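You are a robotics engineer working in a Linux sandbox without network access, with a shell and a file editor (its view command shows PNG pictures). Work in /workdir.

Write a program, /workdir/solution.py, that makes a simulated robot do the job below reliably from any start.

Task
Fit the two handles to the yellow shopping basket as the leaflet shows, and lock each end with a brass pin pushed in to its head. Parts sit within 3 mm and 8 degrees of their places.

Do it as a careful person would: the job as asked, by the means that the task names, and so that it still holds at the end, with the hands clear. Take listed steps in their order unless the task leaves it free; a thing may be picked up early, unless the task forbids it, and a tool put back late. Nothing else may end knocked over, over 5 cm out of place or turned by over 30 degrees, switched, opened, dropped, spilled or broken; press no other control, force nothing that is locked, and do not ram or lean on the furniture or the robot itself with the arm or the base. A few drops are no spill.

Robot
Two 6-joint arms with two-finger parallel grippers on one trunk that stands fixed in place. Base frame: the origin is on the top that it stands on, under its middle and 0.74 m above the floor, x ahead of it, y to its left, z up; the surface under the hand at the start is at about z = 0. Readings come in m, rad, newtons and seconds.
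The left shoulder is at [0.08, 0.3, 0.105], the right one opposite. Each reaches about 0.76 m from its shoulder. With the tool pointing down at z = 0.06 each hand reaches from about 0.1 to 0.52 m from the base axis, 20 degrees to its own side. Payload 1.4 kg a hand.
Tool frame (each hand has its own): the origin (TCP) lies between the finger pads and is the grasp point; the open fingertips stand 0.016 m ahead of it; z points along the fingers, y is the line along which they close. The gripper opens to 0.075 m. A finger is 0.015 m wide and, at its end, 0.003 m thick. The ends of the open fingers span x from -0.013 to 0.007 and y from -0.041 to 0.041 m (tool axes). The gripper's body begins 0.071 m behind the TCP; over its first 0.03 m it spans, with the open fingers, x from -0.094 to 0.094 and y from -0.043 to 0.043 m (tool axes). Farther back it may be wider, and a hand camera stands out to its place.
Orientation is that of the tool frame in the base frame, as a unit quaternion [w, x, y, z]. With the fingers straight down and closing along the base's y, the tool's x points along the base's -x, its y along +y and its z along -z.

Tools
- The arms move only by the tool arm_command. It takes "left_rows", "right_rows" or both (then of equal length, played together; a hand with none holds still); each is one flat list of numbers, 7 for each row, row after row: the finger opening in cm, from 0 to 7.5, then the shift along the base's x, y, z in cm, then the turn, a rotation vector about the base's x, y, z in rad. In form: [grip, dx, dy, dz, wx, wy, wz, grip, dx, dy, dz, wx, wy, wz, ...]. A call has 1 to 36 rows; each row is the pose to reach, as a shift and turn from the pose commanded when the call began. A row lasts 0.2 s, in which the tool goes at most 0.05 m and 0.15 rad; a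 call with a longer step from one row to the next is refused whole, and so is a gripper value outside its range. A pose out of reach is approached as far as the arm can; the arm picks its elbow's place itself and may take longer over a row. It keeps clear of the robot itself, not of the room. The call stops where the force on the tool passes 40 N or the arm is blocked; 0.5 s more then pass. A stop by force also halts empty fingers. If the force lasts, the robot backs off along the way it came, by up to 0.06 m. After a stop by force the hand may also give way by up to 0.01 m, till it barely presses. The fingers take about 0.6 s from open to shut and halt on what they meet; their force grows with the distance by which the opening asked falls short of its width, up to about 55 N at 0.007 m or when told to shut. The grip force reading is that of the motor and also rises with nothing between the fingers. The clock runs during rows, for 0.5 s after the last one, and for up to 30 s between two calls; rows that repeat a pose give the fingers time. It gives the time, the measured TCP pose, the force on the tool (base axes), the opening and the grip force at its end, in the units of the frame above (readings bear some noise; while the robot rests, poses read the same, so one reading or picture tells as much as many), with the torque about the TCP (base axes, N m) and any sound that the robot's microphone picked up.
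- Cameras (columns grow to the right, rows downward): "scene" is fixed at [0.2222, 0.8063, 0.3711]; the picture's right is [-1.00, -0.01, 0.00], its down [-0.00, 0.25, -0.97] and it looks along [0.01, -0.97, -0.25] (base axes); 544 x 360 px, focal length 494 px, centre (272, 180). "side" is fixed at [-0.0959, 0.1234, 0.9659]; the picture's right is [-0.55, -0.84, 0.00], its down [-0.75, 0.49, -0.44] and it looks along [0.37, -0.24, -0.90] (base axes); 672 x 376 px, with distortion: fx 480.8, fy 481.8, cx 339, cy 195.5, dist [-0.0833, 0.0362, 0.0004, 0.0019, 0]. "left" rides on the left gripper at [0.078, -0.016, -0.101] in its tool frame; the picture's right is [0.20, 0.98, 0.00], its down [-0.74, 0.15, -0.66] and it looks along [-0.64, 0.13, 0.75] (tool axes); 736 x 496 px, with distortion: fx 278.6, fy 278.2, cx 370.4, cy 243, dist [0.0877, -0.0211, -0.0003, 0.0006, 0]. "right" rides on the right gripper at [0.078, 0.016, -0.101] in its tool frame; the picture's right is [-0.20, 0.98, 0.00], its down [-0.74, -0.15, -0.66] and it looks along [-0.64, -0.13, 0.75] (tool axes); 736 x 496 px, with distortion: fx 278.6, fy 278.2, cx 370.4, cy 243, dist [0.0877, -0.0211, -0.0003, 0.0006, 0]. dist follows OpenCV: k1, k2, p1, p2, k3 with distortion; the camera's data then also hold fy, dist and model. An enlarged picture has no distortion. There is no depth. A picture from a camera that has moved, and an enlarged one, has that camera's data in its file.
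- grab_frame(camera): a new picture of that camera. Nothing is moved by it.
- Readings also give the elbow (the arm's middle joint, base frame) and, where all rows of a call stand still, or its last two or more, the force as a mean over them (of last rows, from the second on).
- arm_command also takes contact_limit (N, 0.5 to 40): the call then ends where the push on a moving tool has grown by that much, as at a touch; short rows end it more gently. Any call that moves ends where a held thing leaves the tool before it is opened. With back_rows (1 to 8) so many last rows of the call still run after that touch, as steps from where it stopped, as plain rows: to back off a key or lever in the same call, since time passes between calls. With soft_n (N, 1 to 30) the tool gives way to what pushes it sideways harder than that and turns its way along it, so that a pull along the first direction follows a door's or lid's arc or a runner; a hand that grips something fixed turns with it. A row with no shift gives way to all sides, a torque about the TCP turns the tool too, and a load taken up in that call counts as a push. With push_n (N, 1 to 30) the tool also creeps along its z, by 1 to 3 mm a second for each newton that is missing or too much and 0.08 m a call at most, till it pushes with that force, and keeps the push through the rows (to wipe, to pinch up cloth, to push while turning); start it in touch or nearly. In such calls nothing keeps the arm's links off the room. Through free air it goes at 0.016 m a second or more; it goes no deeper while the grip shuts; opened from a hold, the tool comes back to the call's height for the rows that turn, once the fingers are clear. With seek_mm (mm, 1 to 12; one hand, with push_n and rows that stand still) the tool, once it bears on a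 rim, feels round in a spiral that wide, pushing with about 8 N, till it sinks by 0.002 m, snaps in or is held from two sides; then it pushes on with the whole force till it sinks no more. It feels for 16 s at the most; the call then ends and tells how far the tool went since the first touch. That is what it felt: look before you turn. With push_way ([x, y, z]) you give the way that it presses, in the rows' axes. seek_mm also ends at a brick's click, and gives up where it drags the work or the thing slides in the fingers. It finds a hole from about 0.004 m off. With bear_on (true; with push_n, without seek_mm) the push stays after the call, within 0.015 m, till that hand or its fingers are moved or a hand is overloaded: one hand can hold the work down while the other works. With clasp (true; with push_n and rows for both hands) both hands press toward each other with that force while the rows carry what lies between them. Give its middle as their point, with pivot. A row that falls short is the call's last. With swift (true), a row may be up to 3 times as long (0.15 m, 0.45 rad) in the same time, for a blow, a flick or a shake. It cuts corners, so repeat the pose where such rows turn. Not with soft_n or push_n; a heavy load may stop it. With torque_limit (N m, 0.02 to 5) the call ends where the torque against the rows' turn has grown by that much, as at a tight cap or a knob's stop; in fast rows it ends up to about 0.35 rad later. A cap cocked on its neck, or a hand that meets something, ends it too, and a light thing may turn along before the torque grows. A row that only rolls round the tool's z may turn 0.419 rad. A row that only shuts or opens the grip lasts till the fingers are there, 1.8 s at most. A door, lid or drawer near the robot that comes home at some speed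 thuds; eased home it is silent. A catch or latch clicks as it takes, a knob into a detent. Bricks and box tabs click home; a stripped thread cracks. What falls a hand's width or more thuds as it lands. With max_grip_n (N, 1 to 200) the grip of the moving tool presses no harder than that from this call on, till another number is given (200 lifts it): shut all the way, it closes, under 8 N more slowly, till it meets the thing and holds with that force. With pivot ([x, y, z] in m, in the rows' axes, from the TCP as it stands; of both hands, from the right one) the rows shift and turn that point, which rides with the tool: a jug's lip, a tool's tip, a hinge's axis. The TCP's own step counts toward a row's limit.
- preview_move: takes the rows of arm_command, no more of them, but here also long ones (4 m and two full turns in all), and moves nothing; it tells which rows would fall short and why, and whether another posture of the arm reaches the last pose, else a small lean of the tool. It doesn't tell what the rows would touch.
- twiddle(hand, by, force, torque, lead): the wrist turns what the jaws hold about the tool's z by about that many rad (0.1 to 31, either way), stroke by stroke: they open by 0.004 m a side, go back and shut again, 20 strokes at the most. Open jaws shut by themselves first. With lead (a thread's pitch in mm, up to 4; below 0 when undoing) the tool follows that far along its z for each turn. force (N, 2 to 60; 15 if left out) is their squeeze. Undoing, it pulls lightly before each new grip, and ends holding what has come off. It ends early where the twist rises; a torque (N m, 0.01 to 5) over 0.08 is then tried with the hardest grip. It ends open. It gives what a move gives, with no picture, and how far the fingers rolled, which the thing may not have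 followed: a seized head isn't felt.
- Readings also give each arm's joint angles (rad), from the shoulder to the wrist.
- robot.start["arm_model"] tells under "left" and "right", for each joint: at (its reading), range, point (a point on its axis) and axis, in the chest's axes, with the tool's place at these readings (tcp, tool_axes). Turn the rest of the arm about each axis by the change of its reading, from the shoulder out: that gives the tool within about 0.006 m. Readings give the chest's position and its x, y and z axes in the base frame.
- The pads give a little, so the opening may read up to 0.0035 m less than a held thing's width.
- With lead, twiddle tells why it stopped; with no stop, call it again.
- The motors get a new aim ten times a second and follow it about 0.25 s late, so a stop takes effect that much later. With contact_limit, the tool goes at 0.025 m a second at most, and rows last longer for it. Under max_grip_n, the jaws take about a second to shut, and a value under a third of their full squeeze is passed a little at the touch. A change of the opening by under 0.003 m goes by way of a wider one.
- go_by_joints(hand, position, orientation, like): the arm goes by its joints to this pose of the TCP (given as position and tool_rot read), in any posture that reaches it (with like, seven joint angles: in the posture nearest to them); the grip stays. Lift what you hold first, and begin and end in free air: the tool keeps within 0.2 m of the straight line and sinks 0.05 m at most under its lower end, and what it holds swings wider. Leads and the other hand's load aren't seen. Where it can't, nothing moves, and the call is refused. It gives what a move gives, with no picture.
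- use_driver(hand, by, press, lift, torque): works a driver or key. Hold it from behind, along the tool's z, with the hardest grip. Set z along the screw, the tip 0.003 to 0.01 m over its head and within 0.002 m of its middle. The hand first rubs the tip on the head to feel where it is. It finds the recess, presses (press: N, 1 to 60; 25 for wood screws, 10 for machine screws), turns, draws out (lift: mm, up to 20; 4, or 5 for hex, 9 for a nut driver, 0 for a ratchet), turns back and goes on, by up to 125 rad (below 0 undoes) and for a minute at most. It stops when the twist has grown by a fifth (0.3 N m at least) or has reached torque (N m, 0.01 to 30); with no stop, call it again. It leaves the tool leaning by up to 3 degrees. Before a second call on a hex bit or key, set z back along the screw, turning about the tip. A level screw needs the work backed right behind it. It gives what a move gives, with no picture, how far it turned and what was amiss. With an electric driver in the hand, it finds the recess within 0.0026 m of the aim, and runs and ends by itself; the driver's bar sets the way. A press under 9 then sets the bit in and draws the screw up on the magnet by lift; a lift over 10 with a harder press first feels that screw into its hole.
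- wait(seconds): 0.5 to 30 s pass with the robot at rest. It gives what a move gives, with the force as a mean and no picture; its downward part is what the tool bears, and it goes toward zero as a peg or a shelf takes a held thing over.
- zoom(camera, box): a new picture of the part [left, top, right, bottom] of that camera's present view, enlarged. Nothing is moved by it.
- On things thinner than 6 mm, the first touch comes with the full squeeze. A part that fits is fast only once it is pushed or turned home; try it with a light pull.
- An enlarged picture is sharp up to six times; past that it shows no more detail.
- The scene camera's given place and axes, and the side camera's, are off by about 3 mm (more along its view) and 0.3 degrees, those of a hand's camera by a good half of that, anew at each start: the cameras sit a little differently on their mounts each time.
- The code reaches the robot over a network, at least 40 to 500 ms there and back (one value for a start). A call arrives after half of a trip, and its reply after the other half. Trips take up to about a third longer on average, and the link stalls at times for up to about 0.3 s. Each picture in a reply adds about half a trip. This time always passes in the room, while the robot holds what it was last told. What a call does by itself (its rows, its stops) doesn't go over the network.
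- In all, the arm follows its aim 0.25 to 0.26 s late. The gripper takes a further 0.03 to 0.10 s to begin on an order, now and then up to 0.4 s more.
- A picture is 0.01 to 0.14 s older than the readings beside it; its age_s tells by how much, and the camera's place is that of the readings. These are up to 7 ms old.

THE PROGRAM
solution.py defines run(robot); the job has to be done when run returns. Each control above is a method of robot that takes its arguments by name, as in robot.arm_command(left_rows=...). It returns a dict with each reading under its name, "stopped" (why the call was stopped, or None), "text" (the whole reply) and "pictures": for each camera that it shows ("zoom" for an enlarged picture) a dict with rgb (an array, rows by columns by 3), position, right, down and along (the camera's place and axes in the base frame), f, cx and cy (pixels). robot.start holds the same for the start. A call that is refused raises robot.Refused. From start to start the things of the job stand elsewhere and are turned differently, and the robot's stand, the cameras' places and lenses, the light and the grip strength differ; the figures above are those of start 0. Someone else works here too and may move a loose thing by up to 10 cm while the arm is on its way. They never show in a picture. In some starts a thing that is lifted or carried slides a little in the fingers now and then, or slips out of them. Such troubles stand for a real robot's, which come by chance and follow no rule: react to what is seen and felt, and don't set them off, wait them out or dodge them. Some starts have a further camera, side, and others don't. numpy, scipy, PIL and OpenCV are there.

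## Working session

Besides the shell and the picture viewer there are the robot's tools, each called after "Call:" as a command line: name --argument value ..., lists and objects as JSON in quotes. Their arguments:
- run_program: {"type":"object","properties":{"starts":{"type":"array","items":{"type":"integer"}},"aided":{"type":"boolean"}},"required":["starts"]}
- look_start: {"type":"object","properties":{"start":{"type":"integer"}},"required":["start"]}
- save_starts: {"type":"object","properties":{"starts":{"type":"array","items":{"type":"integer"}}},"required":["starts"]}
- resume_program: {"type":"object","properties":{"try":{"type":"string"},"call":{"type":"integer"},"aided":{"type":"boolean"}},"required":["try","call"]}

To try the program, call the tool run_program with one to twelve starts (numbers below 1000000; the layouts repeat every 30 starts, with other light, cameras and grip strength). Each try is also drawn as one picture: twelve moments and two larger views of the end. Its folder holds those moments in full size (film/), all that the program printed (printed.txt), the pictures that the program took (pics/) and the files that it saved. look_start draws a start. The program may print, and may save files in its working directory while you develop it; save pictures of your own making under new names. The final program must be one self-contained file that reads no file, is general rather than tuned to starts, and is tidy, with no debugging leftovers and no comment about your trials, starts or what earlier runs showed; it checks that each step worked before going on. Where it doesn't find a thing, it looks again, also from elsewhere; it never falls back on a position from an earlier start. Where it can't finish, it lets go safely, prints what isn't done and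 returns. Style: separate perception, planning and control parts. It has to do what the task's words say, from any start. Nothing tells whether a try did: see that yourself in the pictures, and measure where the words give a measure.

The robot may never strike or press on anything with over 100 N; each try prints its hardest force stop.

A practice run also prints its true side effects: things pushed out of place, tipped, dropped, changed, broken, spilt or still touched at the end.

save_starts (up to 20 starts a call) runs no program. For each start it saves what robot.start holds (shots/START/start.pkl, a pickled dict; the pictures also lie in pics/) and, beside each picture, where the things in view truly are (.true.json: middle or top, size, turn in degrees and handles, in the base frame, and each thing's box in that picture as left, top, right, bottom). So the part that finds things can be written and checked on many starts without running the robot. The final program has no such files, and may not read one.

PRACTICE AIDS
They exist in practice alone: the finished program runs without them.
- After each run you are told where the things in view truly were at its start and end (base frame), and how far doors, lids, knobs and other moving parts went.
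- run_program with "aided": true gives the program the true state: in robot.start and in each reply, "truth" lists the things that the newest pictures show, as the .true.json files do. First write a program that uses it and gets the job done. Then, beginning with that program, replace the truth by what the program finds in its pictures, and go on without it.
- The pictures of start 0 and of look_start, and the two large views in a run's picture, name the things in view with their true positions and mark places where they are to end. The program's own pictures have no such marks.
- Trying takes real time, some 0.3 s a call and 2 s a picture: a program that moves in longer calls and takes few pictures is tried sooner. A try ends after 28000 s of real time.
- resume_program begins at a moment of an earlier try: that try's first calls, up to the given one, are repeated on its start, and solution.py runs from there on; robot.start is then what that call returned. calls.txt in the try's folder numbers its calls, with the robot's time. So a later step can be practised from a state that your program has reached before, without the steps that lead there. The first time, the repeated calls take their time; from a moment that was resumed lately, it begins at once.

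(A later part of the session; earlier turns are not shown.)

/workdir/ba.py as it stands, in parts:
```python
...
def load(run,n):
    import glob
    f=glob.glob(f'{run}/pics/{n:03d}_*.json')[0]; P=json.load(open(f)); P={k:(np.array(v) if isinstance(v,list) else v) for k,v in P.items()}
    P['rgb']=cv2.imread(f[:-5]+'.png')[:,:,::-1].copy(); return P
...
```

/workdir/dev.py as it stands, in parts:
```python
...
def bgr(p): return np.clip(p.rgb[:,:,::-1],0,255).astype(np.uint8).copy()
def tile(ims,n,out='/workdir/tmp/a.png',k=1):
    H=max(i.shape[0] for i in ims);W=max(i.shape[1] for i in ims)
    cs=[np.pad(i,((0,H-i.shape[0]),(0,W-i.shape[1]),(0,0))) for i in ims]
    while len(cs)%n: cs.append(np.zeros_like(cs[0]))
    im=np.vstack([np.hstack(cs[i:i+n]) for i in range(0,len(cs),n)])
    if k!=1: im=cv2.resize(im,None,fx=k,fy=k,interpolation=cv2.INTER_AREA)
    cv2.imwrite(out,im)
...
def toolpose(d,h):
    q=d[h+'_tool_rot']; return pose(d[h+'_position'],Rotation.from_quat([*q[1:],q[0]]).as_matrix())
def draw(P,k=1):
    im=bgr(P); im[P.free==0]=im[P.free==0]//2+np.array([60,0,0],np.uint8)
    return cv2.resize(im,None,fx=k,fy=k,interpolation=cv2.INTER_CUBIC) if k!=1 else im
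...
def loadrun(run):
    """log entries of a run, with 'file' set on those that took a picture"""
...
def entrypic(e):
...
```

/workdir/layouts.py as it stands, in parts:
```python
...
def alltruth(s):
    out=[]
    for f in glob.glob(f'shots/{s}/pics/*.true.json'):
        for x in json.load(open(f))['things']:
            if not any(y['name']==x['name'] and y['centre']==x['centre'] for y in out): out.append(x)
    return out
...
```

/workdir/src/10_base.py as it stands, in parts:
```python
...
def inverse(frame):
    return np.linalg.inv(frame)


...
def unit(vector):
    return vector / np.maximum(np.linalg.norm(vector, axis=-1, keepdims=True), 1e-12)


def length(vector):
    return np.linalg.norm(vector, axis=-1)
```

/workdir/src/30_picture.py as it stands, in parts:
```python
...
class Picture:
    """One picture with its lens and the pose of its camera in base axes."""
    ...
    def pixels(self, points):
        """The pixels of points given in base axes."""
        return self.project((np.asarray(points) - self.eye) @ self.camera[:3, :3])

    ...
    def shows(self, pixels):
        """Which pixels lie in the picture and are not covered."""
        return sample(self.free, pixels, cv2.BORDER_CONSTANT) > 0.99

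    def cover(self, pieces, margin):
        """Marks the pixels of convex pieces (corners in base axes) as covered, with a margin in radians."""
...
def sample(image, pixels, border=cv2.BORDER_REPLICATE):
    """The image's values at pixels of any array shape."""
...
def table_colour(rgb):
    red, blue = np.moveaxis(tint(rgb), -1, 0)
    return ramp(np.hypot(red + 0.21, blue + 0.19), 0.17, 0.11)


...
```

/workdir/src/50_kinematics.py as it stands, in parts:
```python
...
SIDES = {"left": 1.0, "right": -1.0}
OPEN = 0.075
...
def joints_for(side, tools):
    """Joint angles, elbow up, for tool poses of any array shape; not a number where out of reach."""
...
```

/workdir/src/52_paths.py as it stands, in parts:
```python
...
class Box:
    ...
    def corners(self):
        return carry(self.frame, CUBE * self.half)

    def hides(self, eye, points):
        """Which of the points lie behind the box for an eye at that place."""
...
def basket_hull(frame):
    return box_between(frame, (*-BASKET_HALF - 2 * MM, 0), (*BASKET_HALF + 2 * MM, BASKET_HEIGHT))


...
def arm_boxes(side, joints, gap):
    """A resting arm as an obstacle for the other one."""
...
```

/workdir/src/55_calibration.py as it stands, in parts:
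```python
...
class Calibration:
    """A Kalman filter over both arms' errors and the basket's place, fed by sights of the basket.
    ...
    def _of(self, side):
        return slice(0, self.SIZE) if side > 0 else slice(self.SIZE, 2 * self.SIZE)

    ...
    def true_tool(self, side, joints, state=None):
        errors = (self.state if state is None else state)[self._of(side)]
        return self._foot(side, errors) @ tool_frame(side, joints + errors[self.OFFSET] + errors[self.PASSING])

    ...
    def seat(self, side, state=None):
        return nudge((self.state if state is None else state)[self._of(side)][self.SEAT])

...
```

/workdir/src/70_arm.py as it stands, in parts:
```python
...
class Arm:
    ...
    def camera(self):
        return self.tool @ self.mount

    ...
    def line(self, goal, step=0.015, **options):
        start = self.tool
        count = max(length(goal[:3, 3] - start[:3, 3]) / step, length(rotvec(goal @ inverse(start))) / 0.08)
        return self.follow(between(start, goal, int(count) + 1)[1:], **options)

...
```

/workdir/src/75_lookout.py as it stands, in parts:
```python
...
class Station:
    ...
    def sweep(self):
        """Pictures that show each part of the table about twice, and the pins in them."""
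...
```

View /workdir/start0/pics/000_side.png

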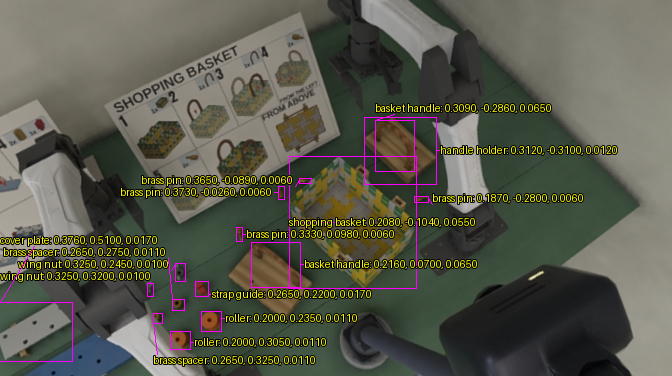

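View /workdir/tmp/l0.png

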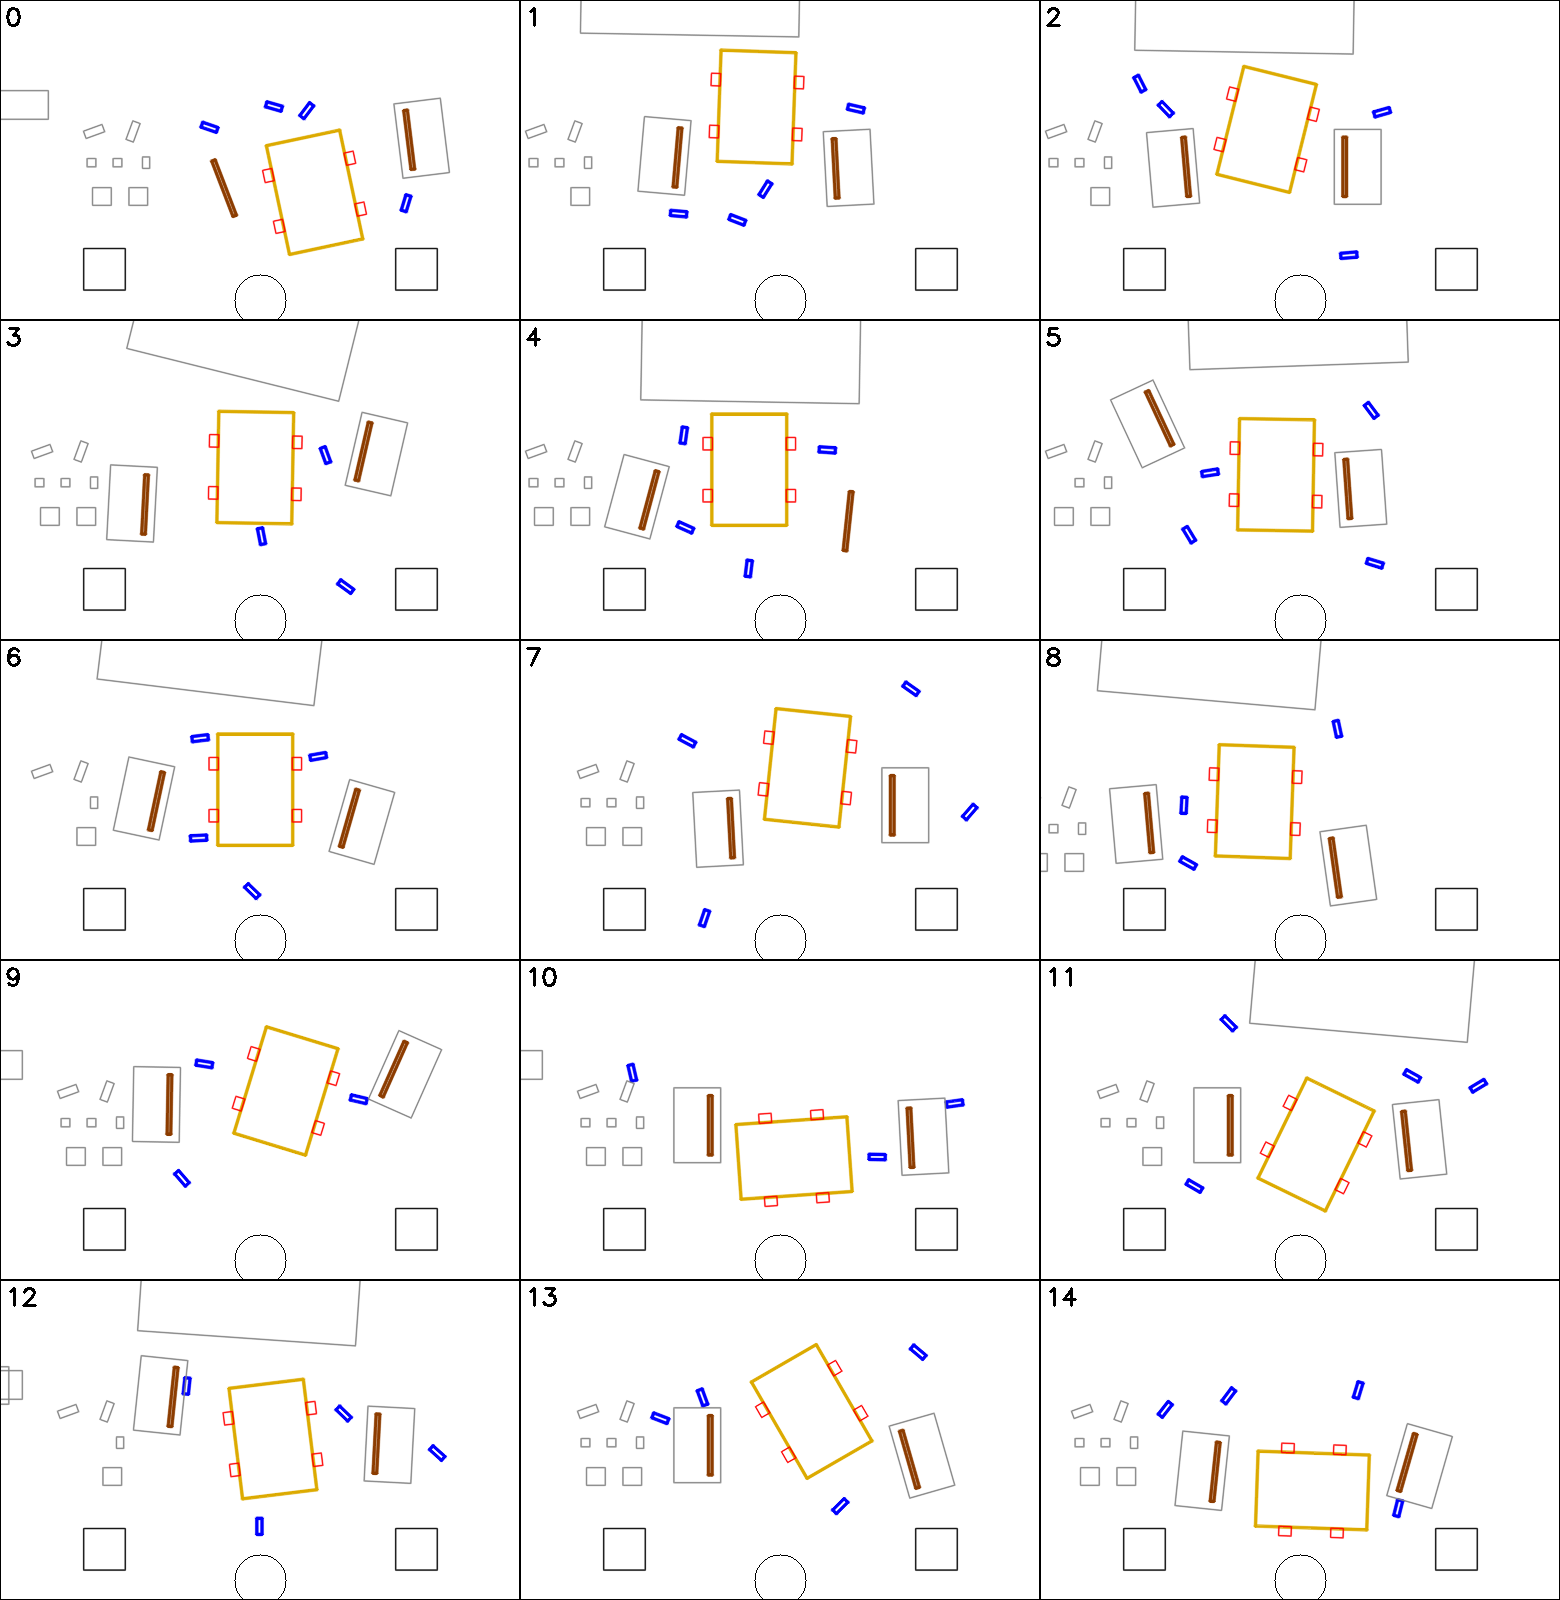

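View /workdir/tmp/l1.png

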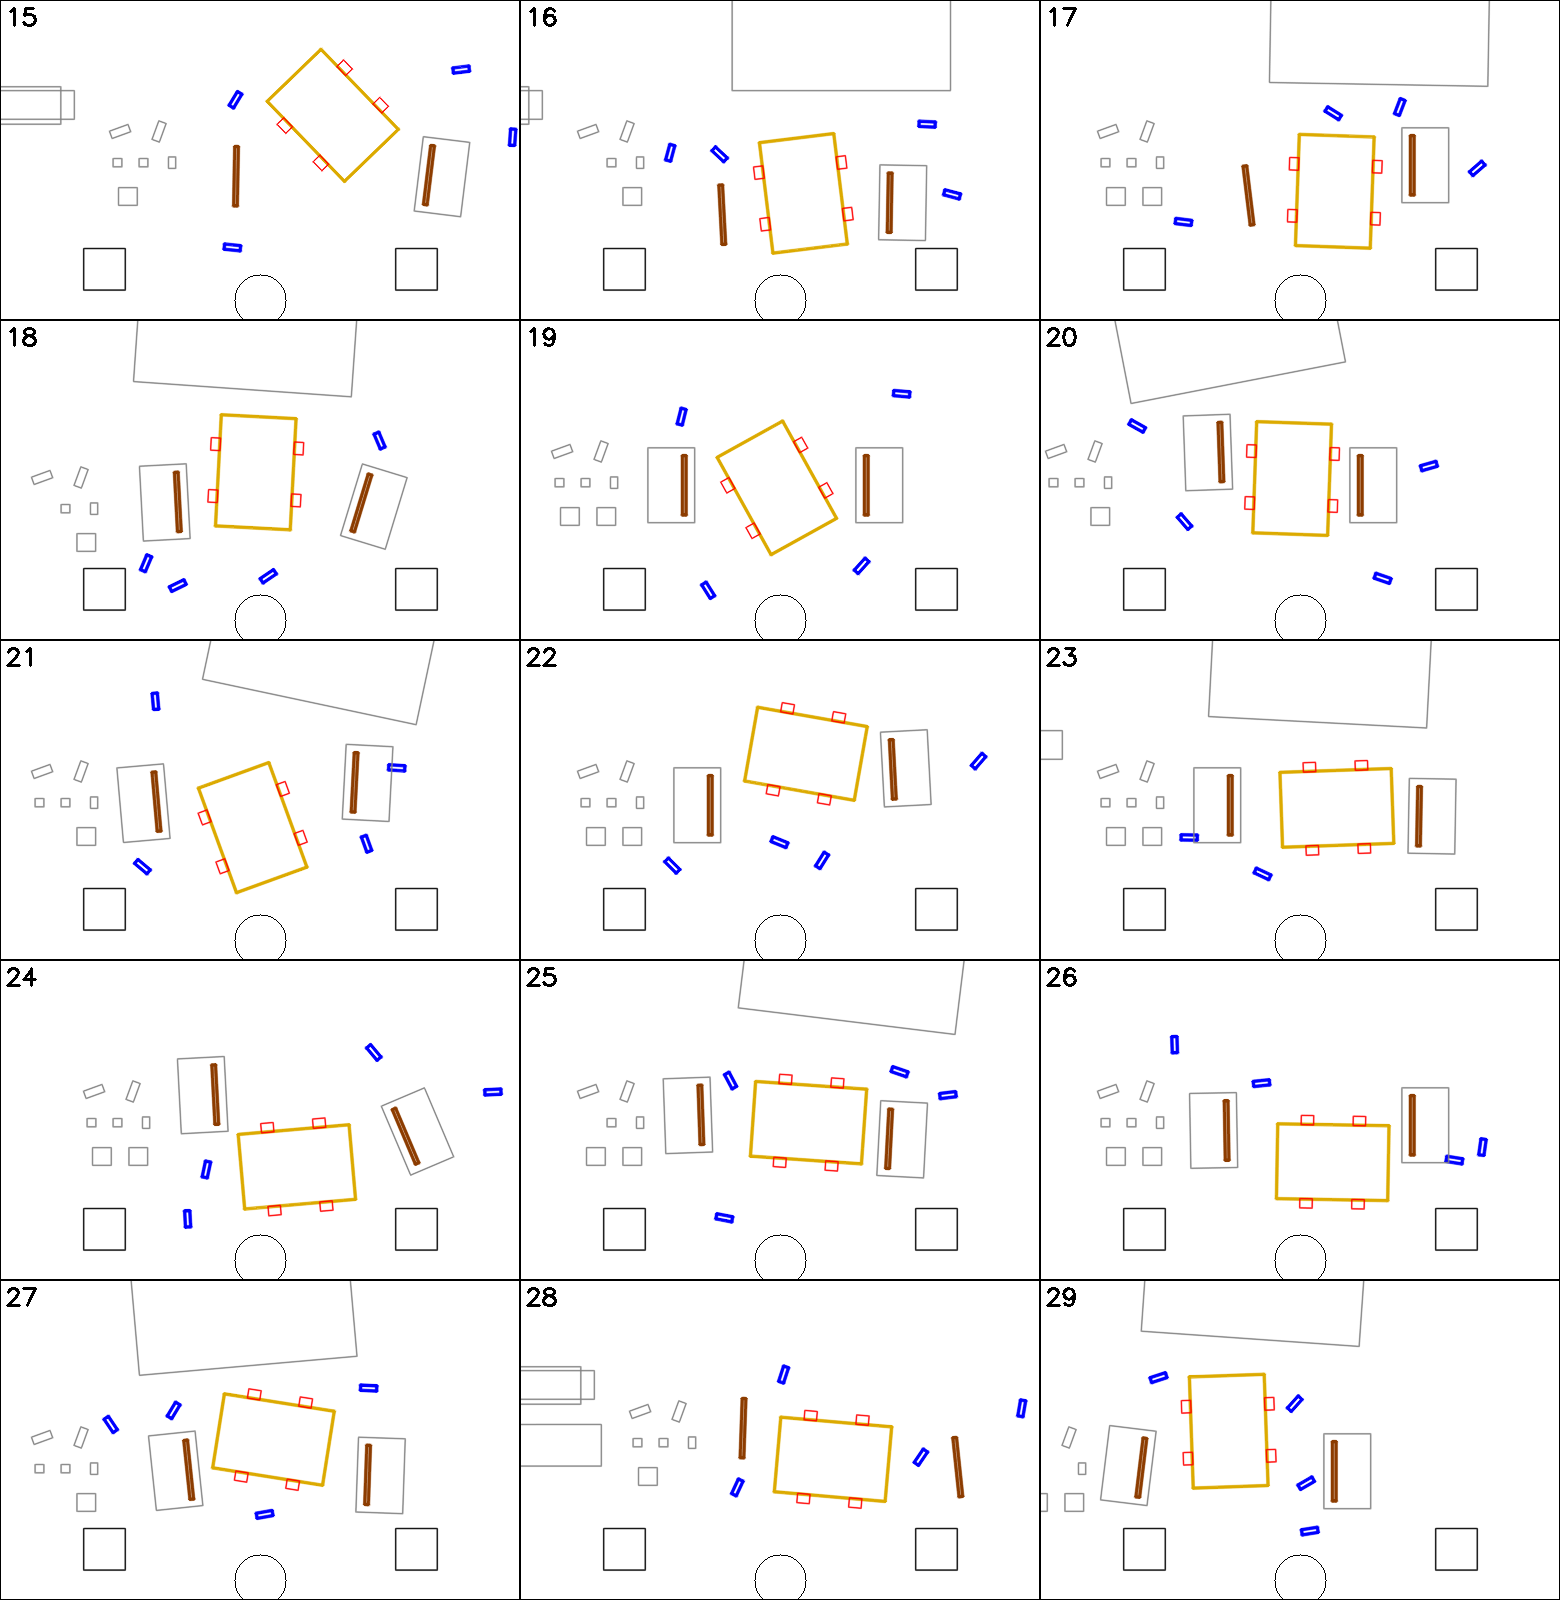

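```bash
cd /workdir && cat > t.py <<'E'
from dev import *
import sys
s=int(sys.argv[1])
L=loadrun(f'runs/019_start{s}')
E=[e for e in L if e['name']=='grab_frame' and e['note']=='sweep']
tile([draw(entrypic(e)) for e in E],3,'tmp/a.png',.75)
Z=[e for e in L if e['name']=='zoom']
tile([draw(entrypic(e)) for e in Z],4,'tmp/b.png',.45)
print(len(E),len(Z))
E
python3 t.py 12; cat runs/019_start12/printed.txt | tail -40
```

```text
12 13
4 10s look left 0.95 184 chi 3.8 [274.6 -24.8   0.    0.    0.    6.4]
6 20s look left 0.98 231 chi 2.4 [277.8 -25.1   0.    0.    0.    7.1]
8 24s look left 0.95 274 chi 3.8 [278.2 -25.1   0.    0.    0.    7.1]
11 32s look right 0.98 222 chi 2.0 [279.6 -23.6   0.    0.    0.    7.3]
13 35s look right 0.96 344 chi 9.3 [281.5 -21.6   0.    0.    0.    7.6]
15 41s look right 0.96 358 chi 6.4 [280.7 -21.8   0.    0.    0.    7.4]
18 50s look left 0.95 221 chi 9.2 [280.3 -22.    0.    0.    0.    7.5]
18 50s sweep 231 586 [0.22  0.244 0.419]
24 54s sweep 110 503 [0.208 0.224 0.313]
26 56s look left 0.94 340 chi 1.8 [280.2 -22.1   0.    0.    0.    7.5]
26 56s sweep 70 451 [0.257 0.254 0.407]
29 59s sweep 56 409 [0.274 0.228 0.341]
33 67s sweep 33 384 [0.149 0.469 0.306]
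36 74s look left 0.95 203 chi 2.9 [280.2 -22.4   0.    0.    0.    7.5]
36 74s sweep 30 361 [ 0.201 -0.096  0.427]
41 83s sweep 211 203 [ 0.209 -0.21   0.408]
45 86s sweep 95 132 [ 0.209 -0.257  0.362]
47 89s look right 0.92 324 chi 9.8 [278.3 -23.5   0.    0.    0.    7.2]
47 89s sweep 71 79 [ 0.302 -0.273  0.415]
50 92s sweep 26 60 [ 0.178 -0.205  0.353]
53 94s look right 0.96 308 chi 1.0 [278.4 -23.4   0.    0.    0.    7.2]
53 94s sweep 17 50 [ 0.179 -0.143  0.444]
57 102s sweep 17 37 [ 0.301 -0.359  0.327]
real 172 s cpu 15 calls 59 sim 108.3 began 02:47:40
```

View /workdir/tmp/a.png

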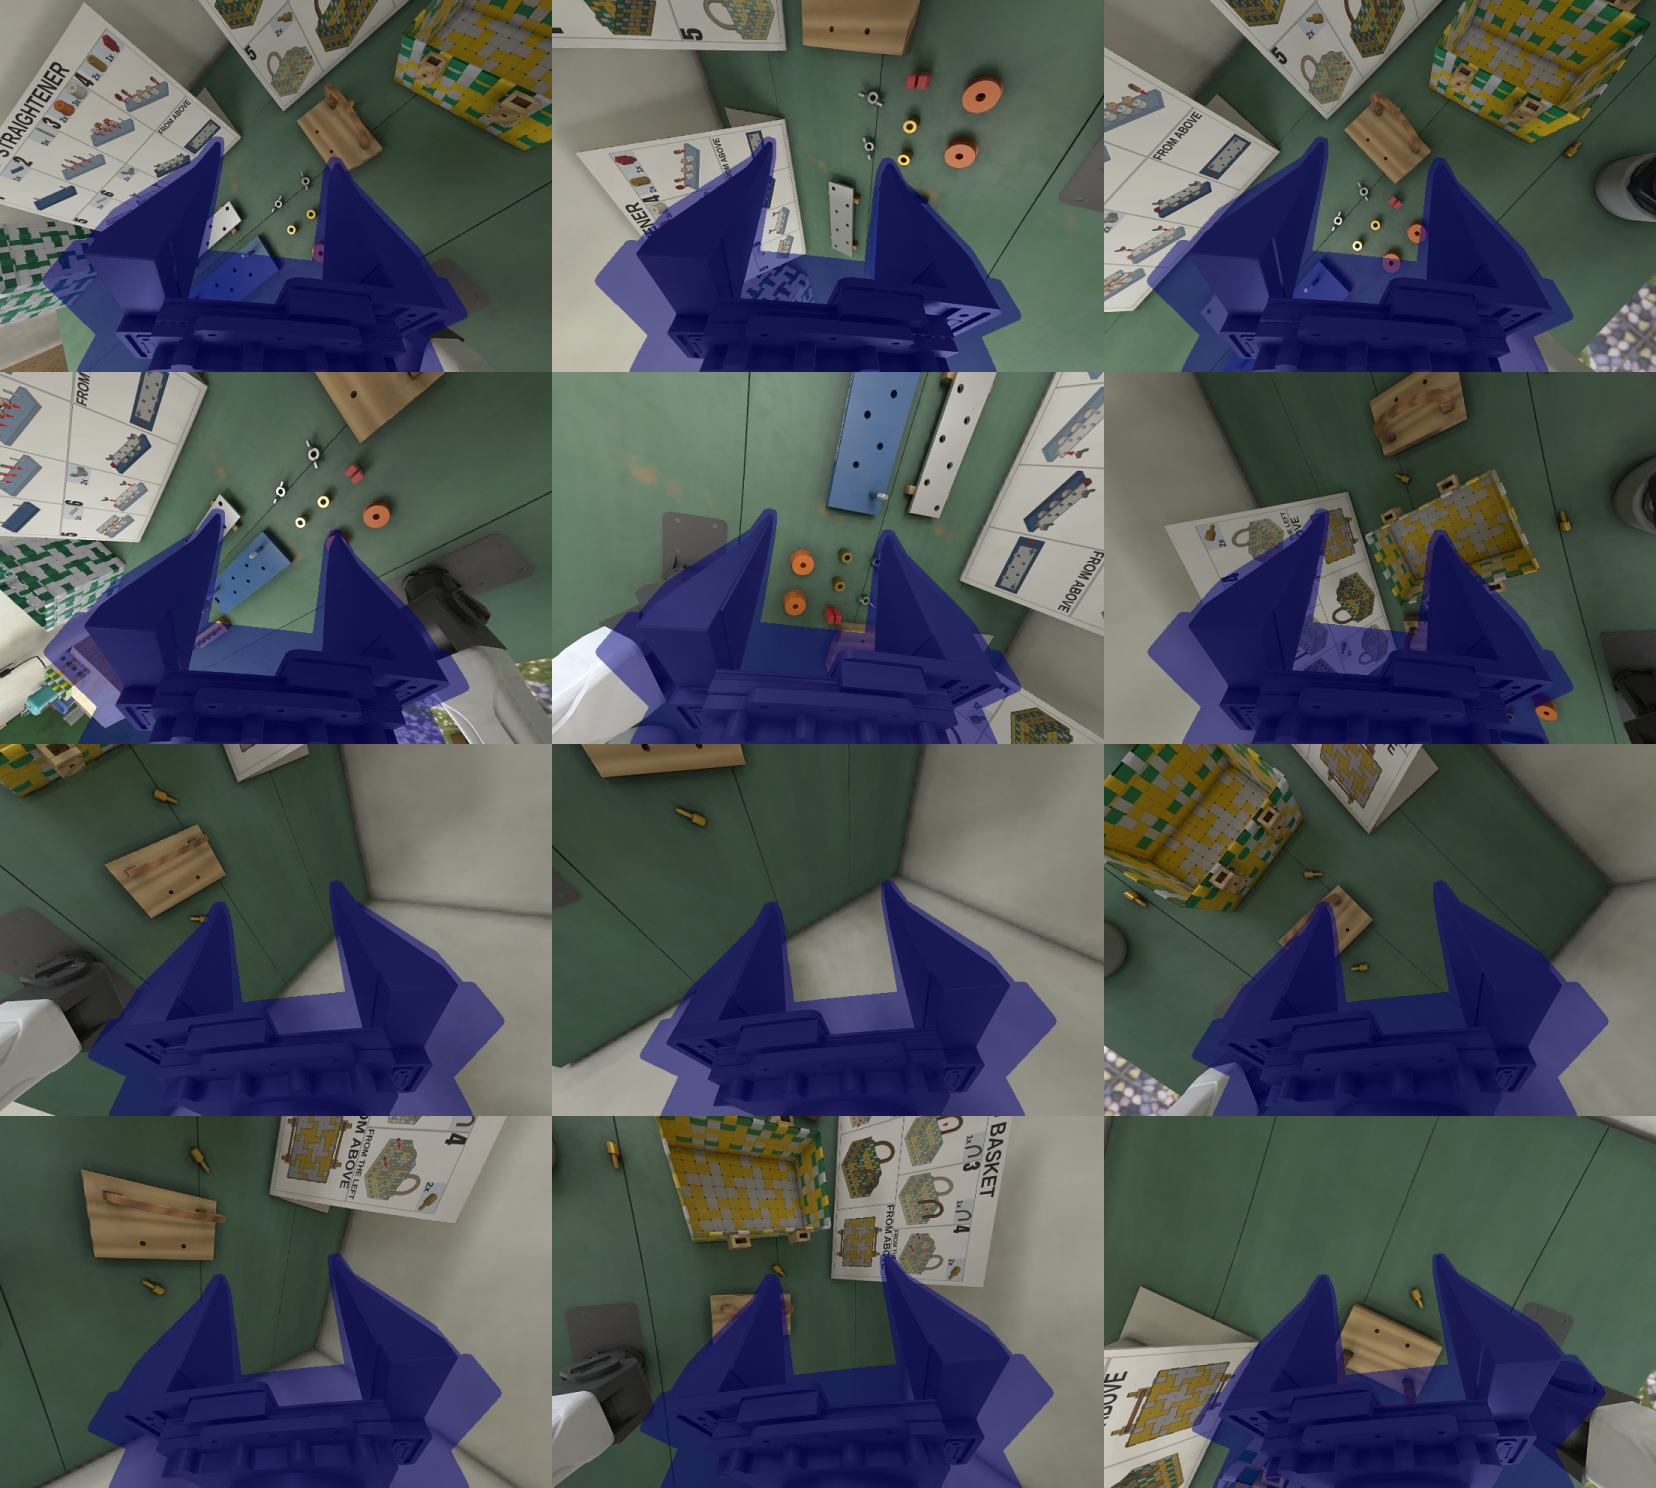

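View /workdir/tmp/b.png

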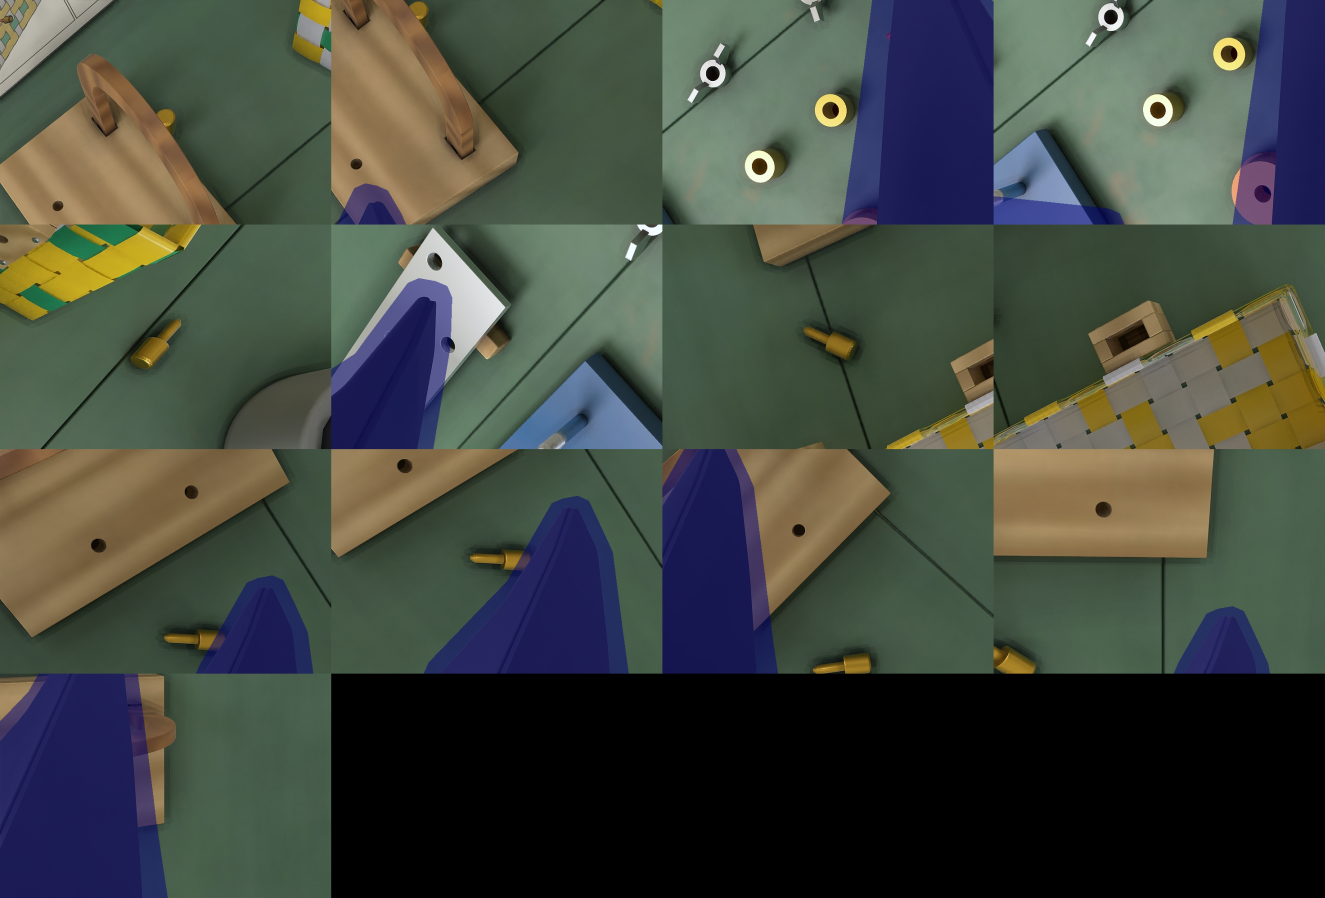

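```bash
cd /workdir && cat > t.py <<'E'
from dev import *
L=loadrun(f'runs/019_start12')
E=[e for e in L if e['name']=='grab_frame']
pin=np.array([.374,.142,.022])
ims=[]
for e in E:
    P=entrypic(e); uv=P.pixels(pin)
    if P.shows(uv[None])[0]:
        im=cv2.getRectSubPix(bgr(P),(90,90),tuple(map(float,uv))); ims.append(cv2.resize(im,None,fx=4,fy=4,interpolation=cv2.INTER_CUBIC)); print(P.eye)
for n in('side','scene'):
    f=f'runs/019_start12/pics/000_{n}.json'; D=json.load(open(f)); D['rgb']=cv2.imread(f[:-5]+'.png')[:,:,::-1]; P=Picture(D)
    ims.append(cv2.resize(cv2.getRectSubPix(bgr(P),(90,90),tuple(map(float,P.pixels(pin)))),None,fx=4,fy=4,interpolation=cv2.INTER_CUBIC))
tile(ims,4)
for x in L[5]['truth'] or []: print(x)
from layouts import alltruth
for s in range(30):
    for x in alltruth(s):
        if x['name']=='brass pin' and abs(x['centre'][2]-.0055)>.0015: print(s,x)
E
python3 t.py | cut -c1-260
```

```text
[0.2375 0.362  0.2136]
[ 0.1722 -0.3306  0.2164]
[ 0.0794 -0.2396  0.2532]
[ 0.0741 -0.1012  0.3218]
[0.2225 0.2438 0.4163]
[0.2561 0.2536 0.4075]
{'name': 'shopping basket', 'centre': [0.272, -0.024, 0.055], 'size': [0.179, 0.214, 0.11], 'yaw': -83.0, 'tilt': 0, 'foot_top_z': [0.0, 0.11]}
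{'name': 'basket handle', 'centre': [0.353, 0.168, 0.065], 'size': [0.007, 0.114, 0.119], 'yaw': -96.0, 'tilt': 0, 'foot_top_z': [0.005, 0.124]}
{'name': 'brass pin', 'centre': [0.104, 0.002, 0.006], 'size': [0.011, 0.011, 0.031], 'yaw': -180.0, 'tilt': 90, 'foot_top_z': [0.0, 0.011]}
{'name': 'brass pin', 'centre': [0.374, 0.142, 0.022], 'size': [0.011, 0.011, 0.031], 'yaw': 174.0, 'tilt': 4, 'foot_top_z': [0.006, 0.038]}
{'name': 'basket handle', 'centre': [0.263, -0.223, 0.065], 'size': [0.007, 0.114, 0.119], 'yaw': -93.0, 'tilt': 0, 'foot_top_z': [0.005, 0.124]}
{'name': 'brass pin', 'centre': [0.321, -0.16, 0.006], 'size': [0.011, 0.011, 0.031], 'yaw': -134.0, 'tilt': 90, 'foot_top_z': [0.0, 0.011]}
{'name': 'brass pin', 'centre': [0.245, -0.34, 0.006], 'size': [0.011, 0.011, 0.031], 'yaw': 48.0, 'tilt': 90, 'foot_top_z': [0.0, 0.011]}
{'name': 'roller', 'centre': [0.2, 0.285, 0.011], 'size': [0.036, 0.034, 0.021], 'yaw': -90.0, 'tilt': 0, 'foot_top_z': [0.0, 0.021]}
{'name': 'strap guide', 'centre': [0.265, 0.27, 0.017], 'size': [0.014, 0.022, 0.033], 'yaw': -90.0, 'tilt': 0, 'foot_top_z': [0.0, 0.033]}
{'name': 'handle holder', 'centre': [0.356, 0.192, 0.012], 'size': [0.09, 0.144, 0.024], 'yaw': -96.0, 'tilt': 0, 'foot_top_z': [0.0, 0.024]}
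{'name': 'wing nut', 'centre': [0.325, 0.295, 0.01], 'size': [0.038, 0.015, 0.02], 'yaw': -20.0, 'tilt': 0, 'foot_top_z': [0.0, 0.02]}
{'name': 'handle holder', 'centre': [0.261, -0.248, 0.012], 'size': [0.09, 0.144, 0.024], 'yaw': -93.0, 'tilt': 0, 'foot_top_z': [0.0, 0.024]}
{'name': 'wing nut', 'centre': [0.325, 0.37, 0.01], 'size': [0.038, 0.015, 0.02], 'yaw': -70.0, 'tilt': 0, 'foot_top_z': [0.0, 0.02]}
{'name': 'leaflet', 'centre': [0.562, 0.02, 0.133], 'size': [0.42, 0.193, 0.265], 'yaw': -94.0, 'tilt': 0, 'foot_top_z': [0.0, 0.265]}
12 {'name': 'brass pin', 'centre': [0.374, 0.142, 0.022], 'size': [0.011, 0.011, 0.031], 'yaw': 174.0, 'tilt': 4, 'foot_top_z': [0.006, 0.038], 'box': [230, 225, 235, 231]}
```

View /workdir/tmp/a.png

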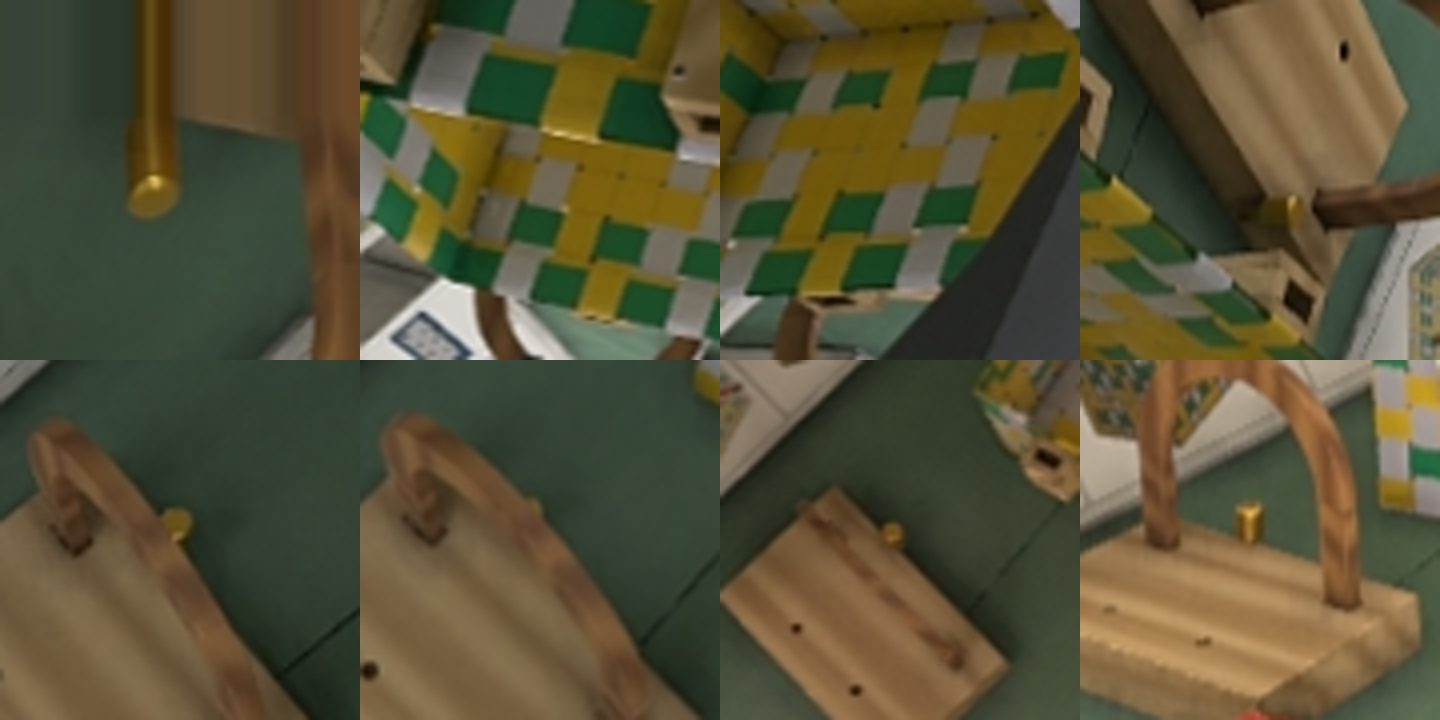

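```bash
cd /workdir && cat >> dev.py <<'E'
def survey(run):
    """plain pictures of a survey run, with the cameras of the final calibration"""
    L=loadrun(run); D=pickle.load(open(run+'/sweep.pkl','rb')); cal=Calibration(); cal.state=D['cal'].copy()
    for side in(1,-1): cal.state[cal._of(side)][cal.PASSING]=0
    out=[];zooms=[]
    for e in L:
        if e['name'] not in('grab_frame','zoom'): continue
        P=entrypic(e); h=e['kw']['camera']; side=SIDES[h]; raw=Picture(dict(json.load(open(e['file'])),rgb=P.rgb))
        rd=toolpose(e['read'],h); ang=joints_for(side,rd); P.camera=cal.true_tool(side,ang)@inverse(rd)@raw.camera@cal.seat(side)
        o=[k for k in SIDES if k!=h][0]; oj=joints_for(-side,cal.true_tool(-side,joints_for(-side,toolpose(e['read'],o))))
        P.cover([b.corners() for b in arm_boxes(-side,oj,OPEN)+arm_boxes(side,joints_for(side,cal.true_tool(side,ang)),OPEN)[:2]],.02)
        P.note=e['note']; (out if e['name']=='grab_frame' else zooms).append(P)
    truth=[]
    for e in L:
        for x in e['truth'] or []:
            if not any(y['name']==x['name'] and length(np.array(y['centre'])-x['centre'])<.004 for y in truth): truth.append(x)
    return out,zooms,D['basket'],truth
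E
cat > t.py <<'E'
from dev import *
ims=[]
for s in(0,1,3,7,8,9,10,12,15,21,22,23):
    P,Z,B,T=survey(f'runs/019_start{s}')
    xs,ys=np.meshgrid(np.arange(.8,-.1,-.003),np.arange(.8,-.8,-.003),indexing='ij'); G=np.stack([xs,ys,0*xs],-1)
    best=np.full(xs.shape,-1.);im=np.zeros(G.shape,np.float32)
    for p in P:
        uv=p.pixels(G); c=sample(p.rgb,uv); ok=p.shows(uv)&~basket_hull(B).hides(p.eye,G)
        sc=np.where(ok,table_colour(c)+unit(p.eye-G)[...,2],-1); m=sc>best; im[m]=c[m]; best=np.maximum(best,sc)
    im=np.clip(im[:,:,::-1]*1.3,0,255).astype(np.uint8).copy()
    for v in(-.6,0,.6): cv2.line(im,(int((.8-v)/.003),0),(int((.8-v)/.003),299),(0,0,255))
    for v in(0,.6): cv2.line(im,(0,int((.8-v)/.003)),(533,int((.8-v)/.003)),(0,0,255))
    cv2.putText(im,str(s),(5,290),0,.8,(255,255,255),2); ims.append(im)
tile(ims,3)
E
time python3 t.py
```

```text
real	0m35.873s
user	0m35.757s
sys	0m1.082s
```

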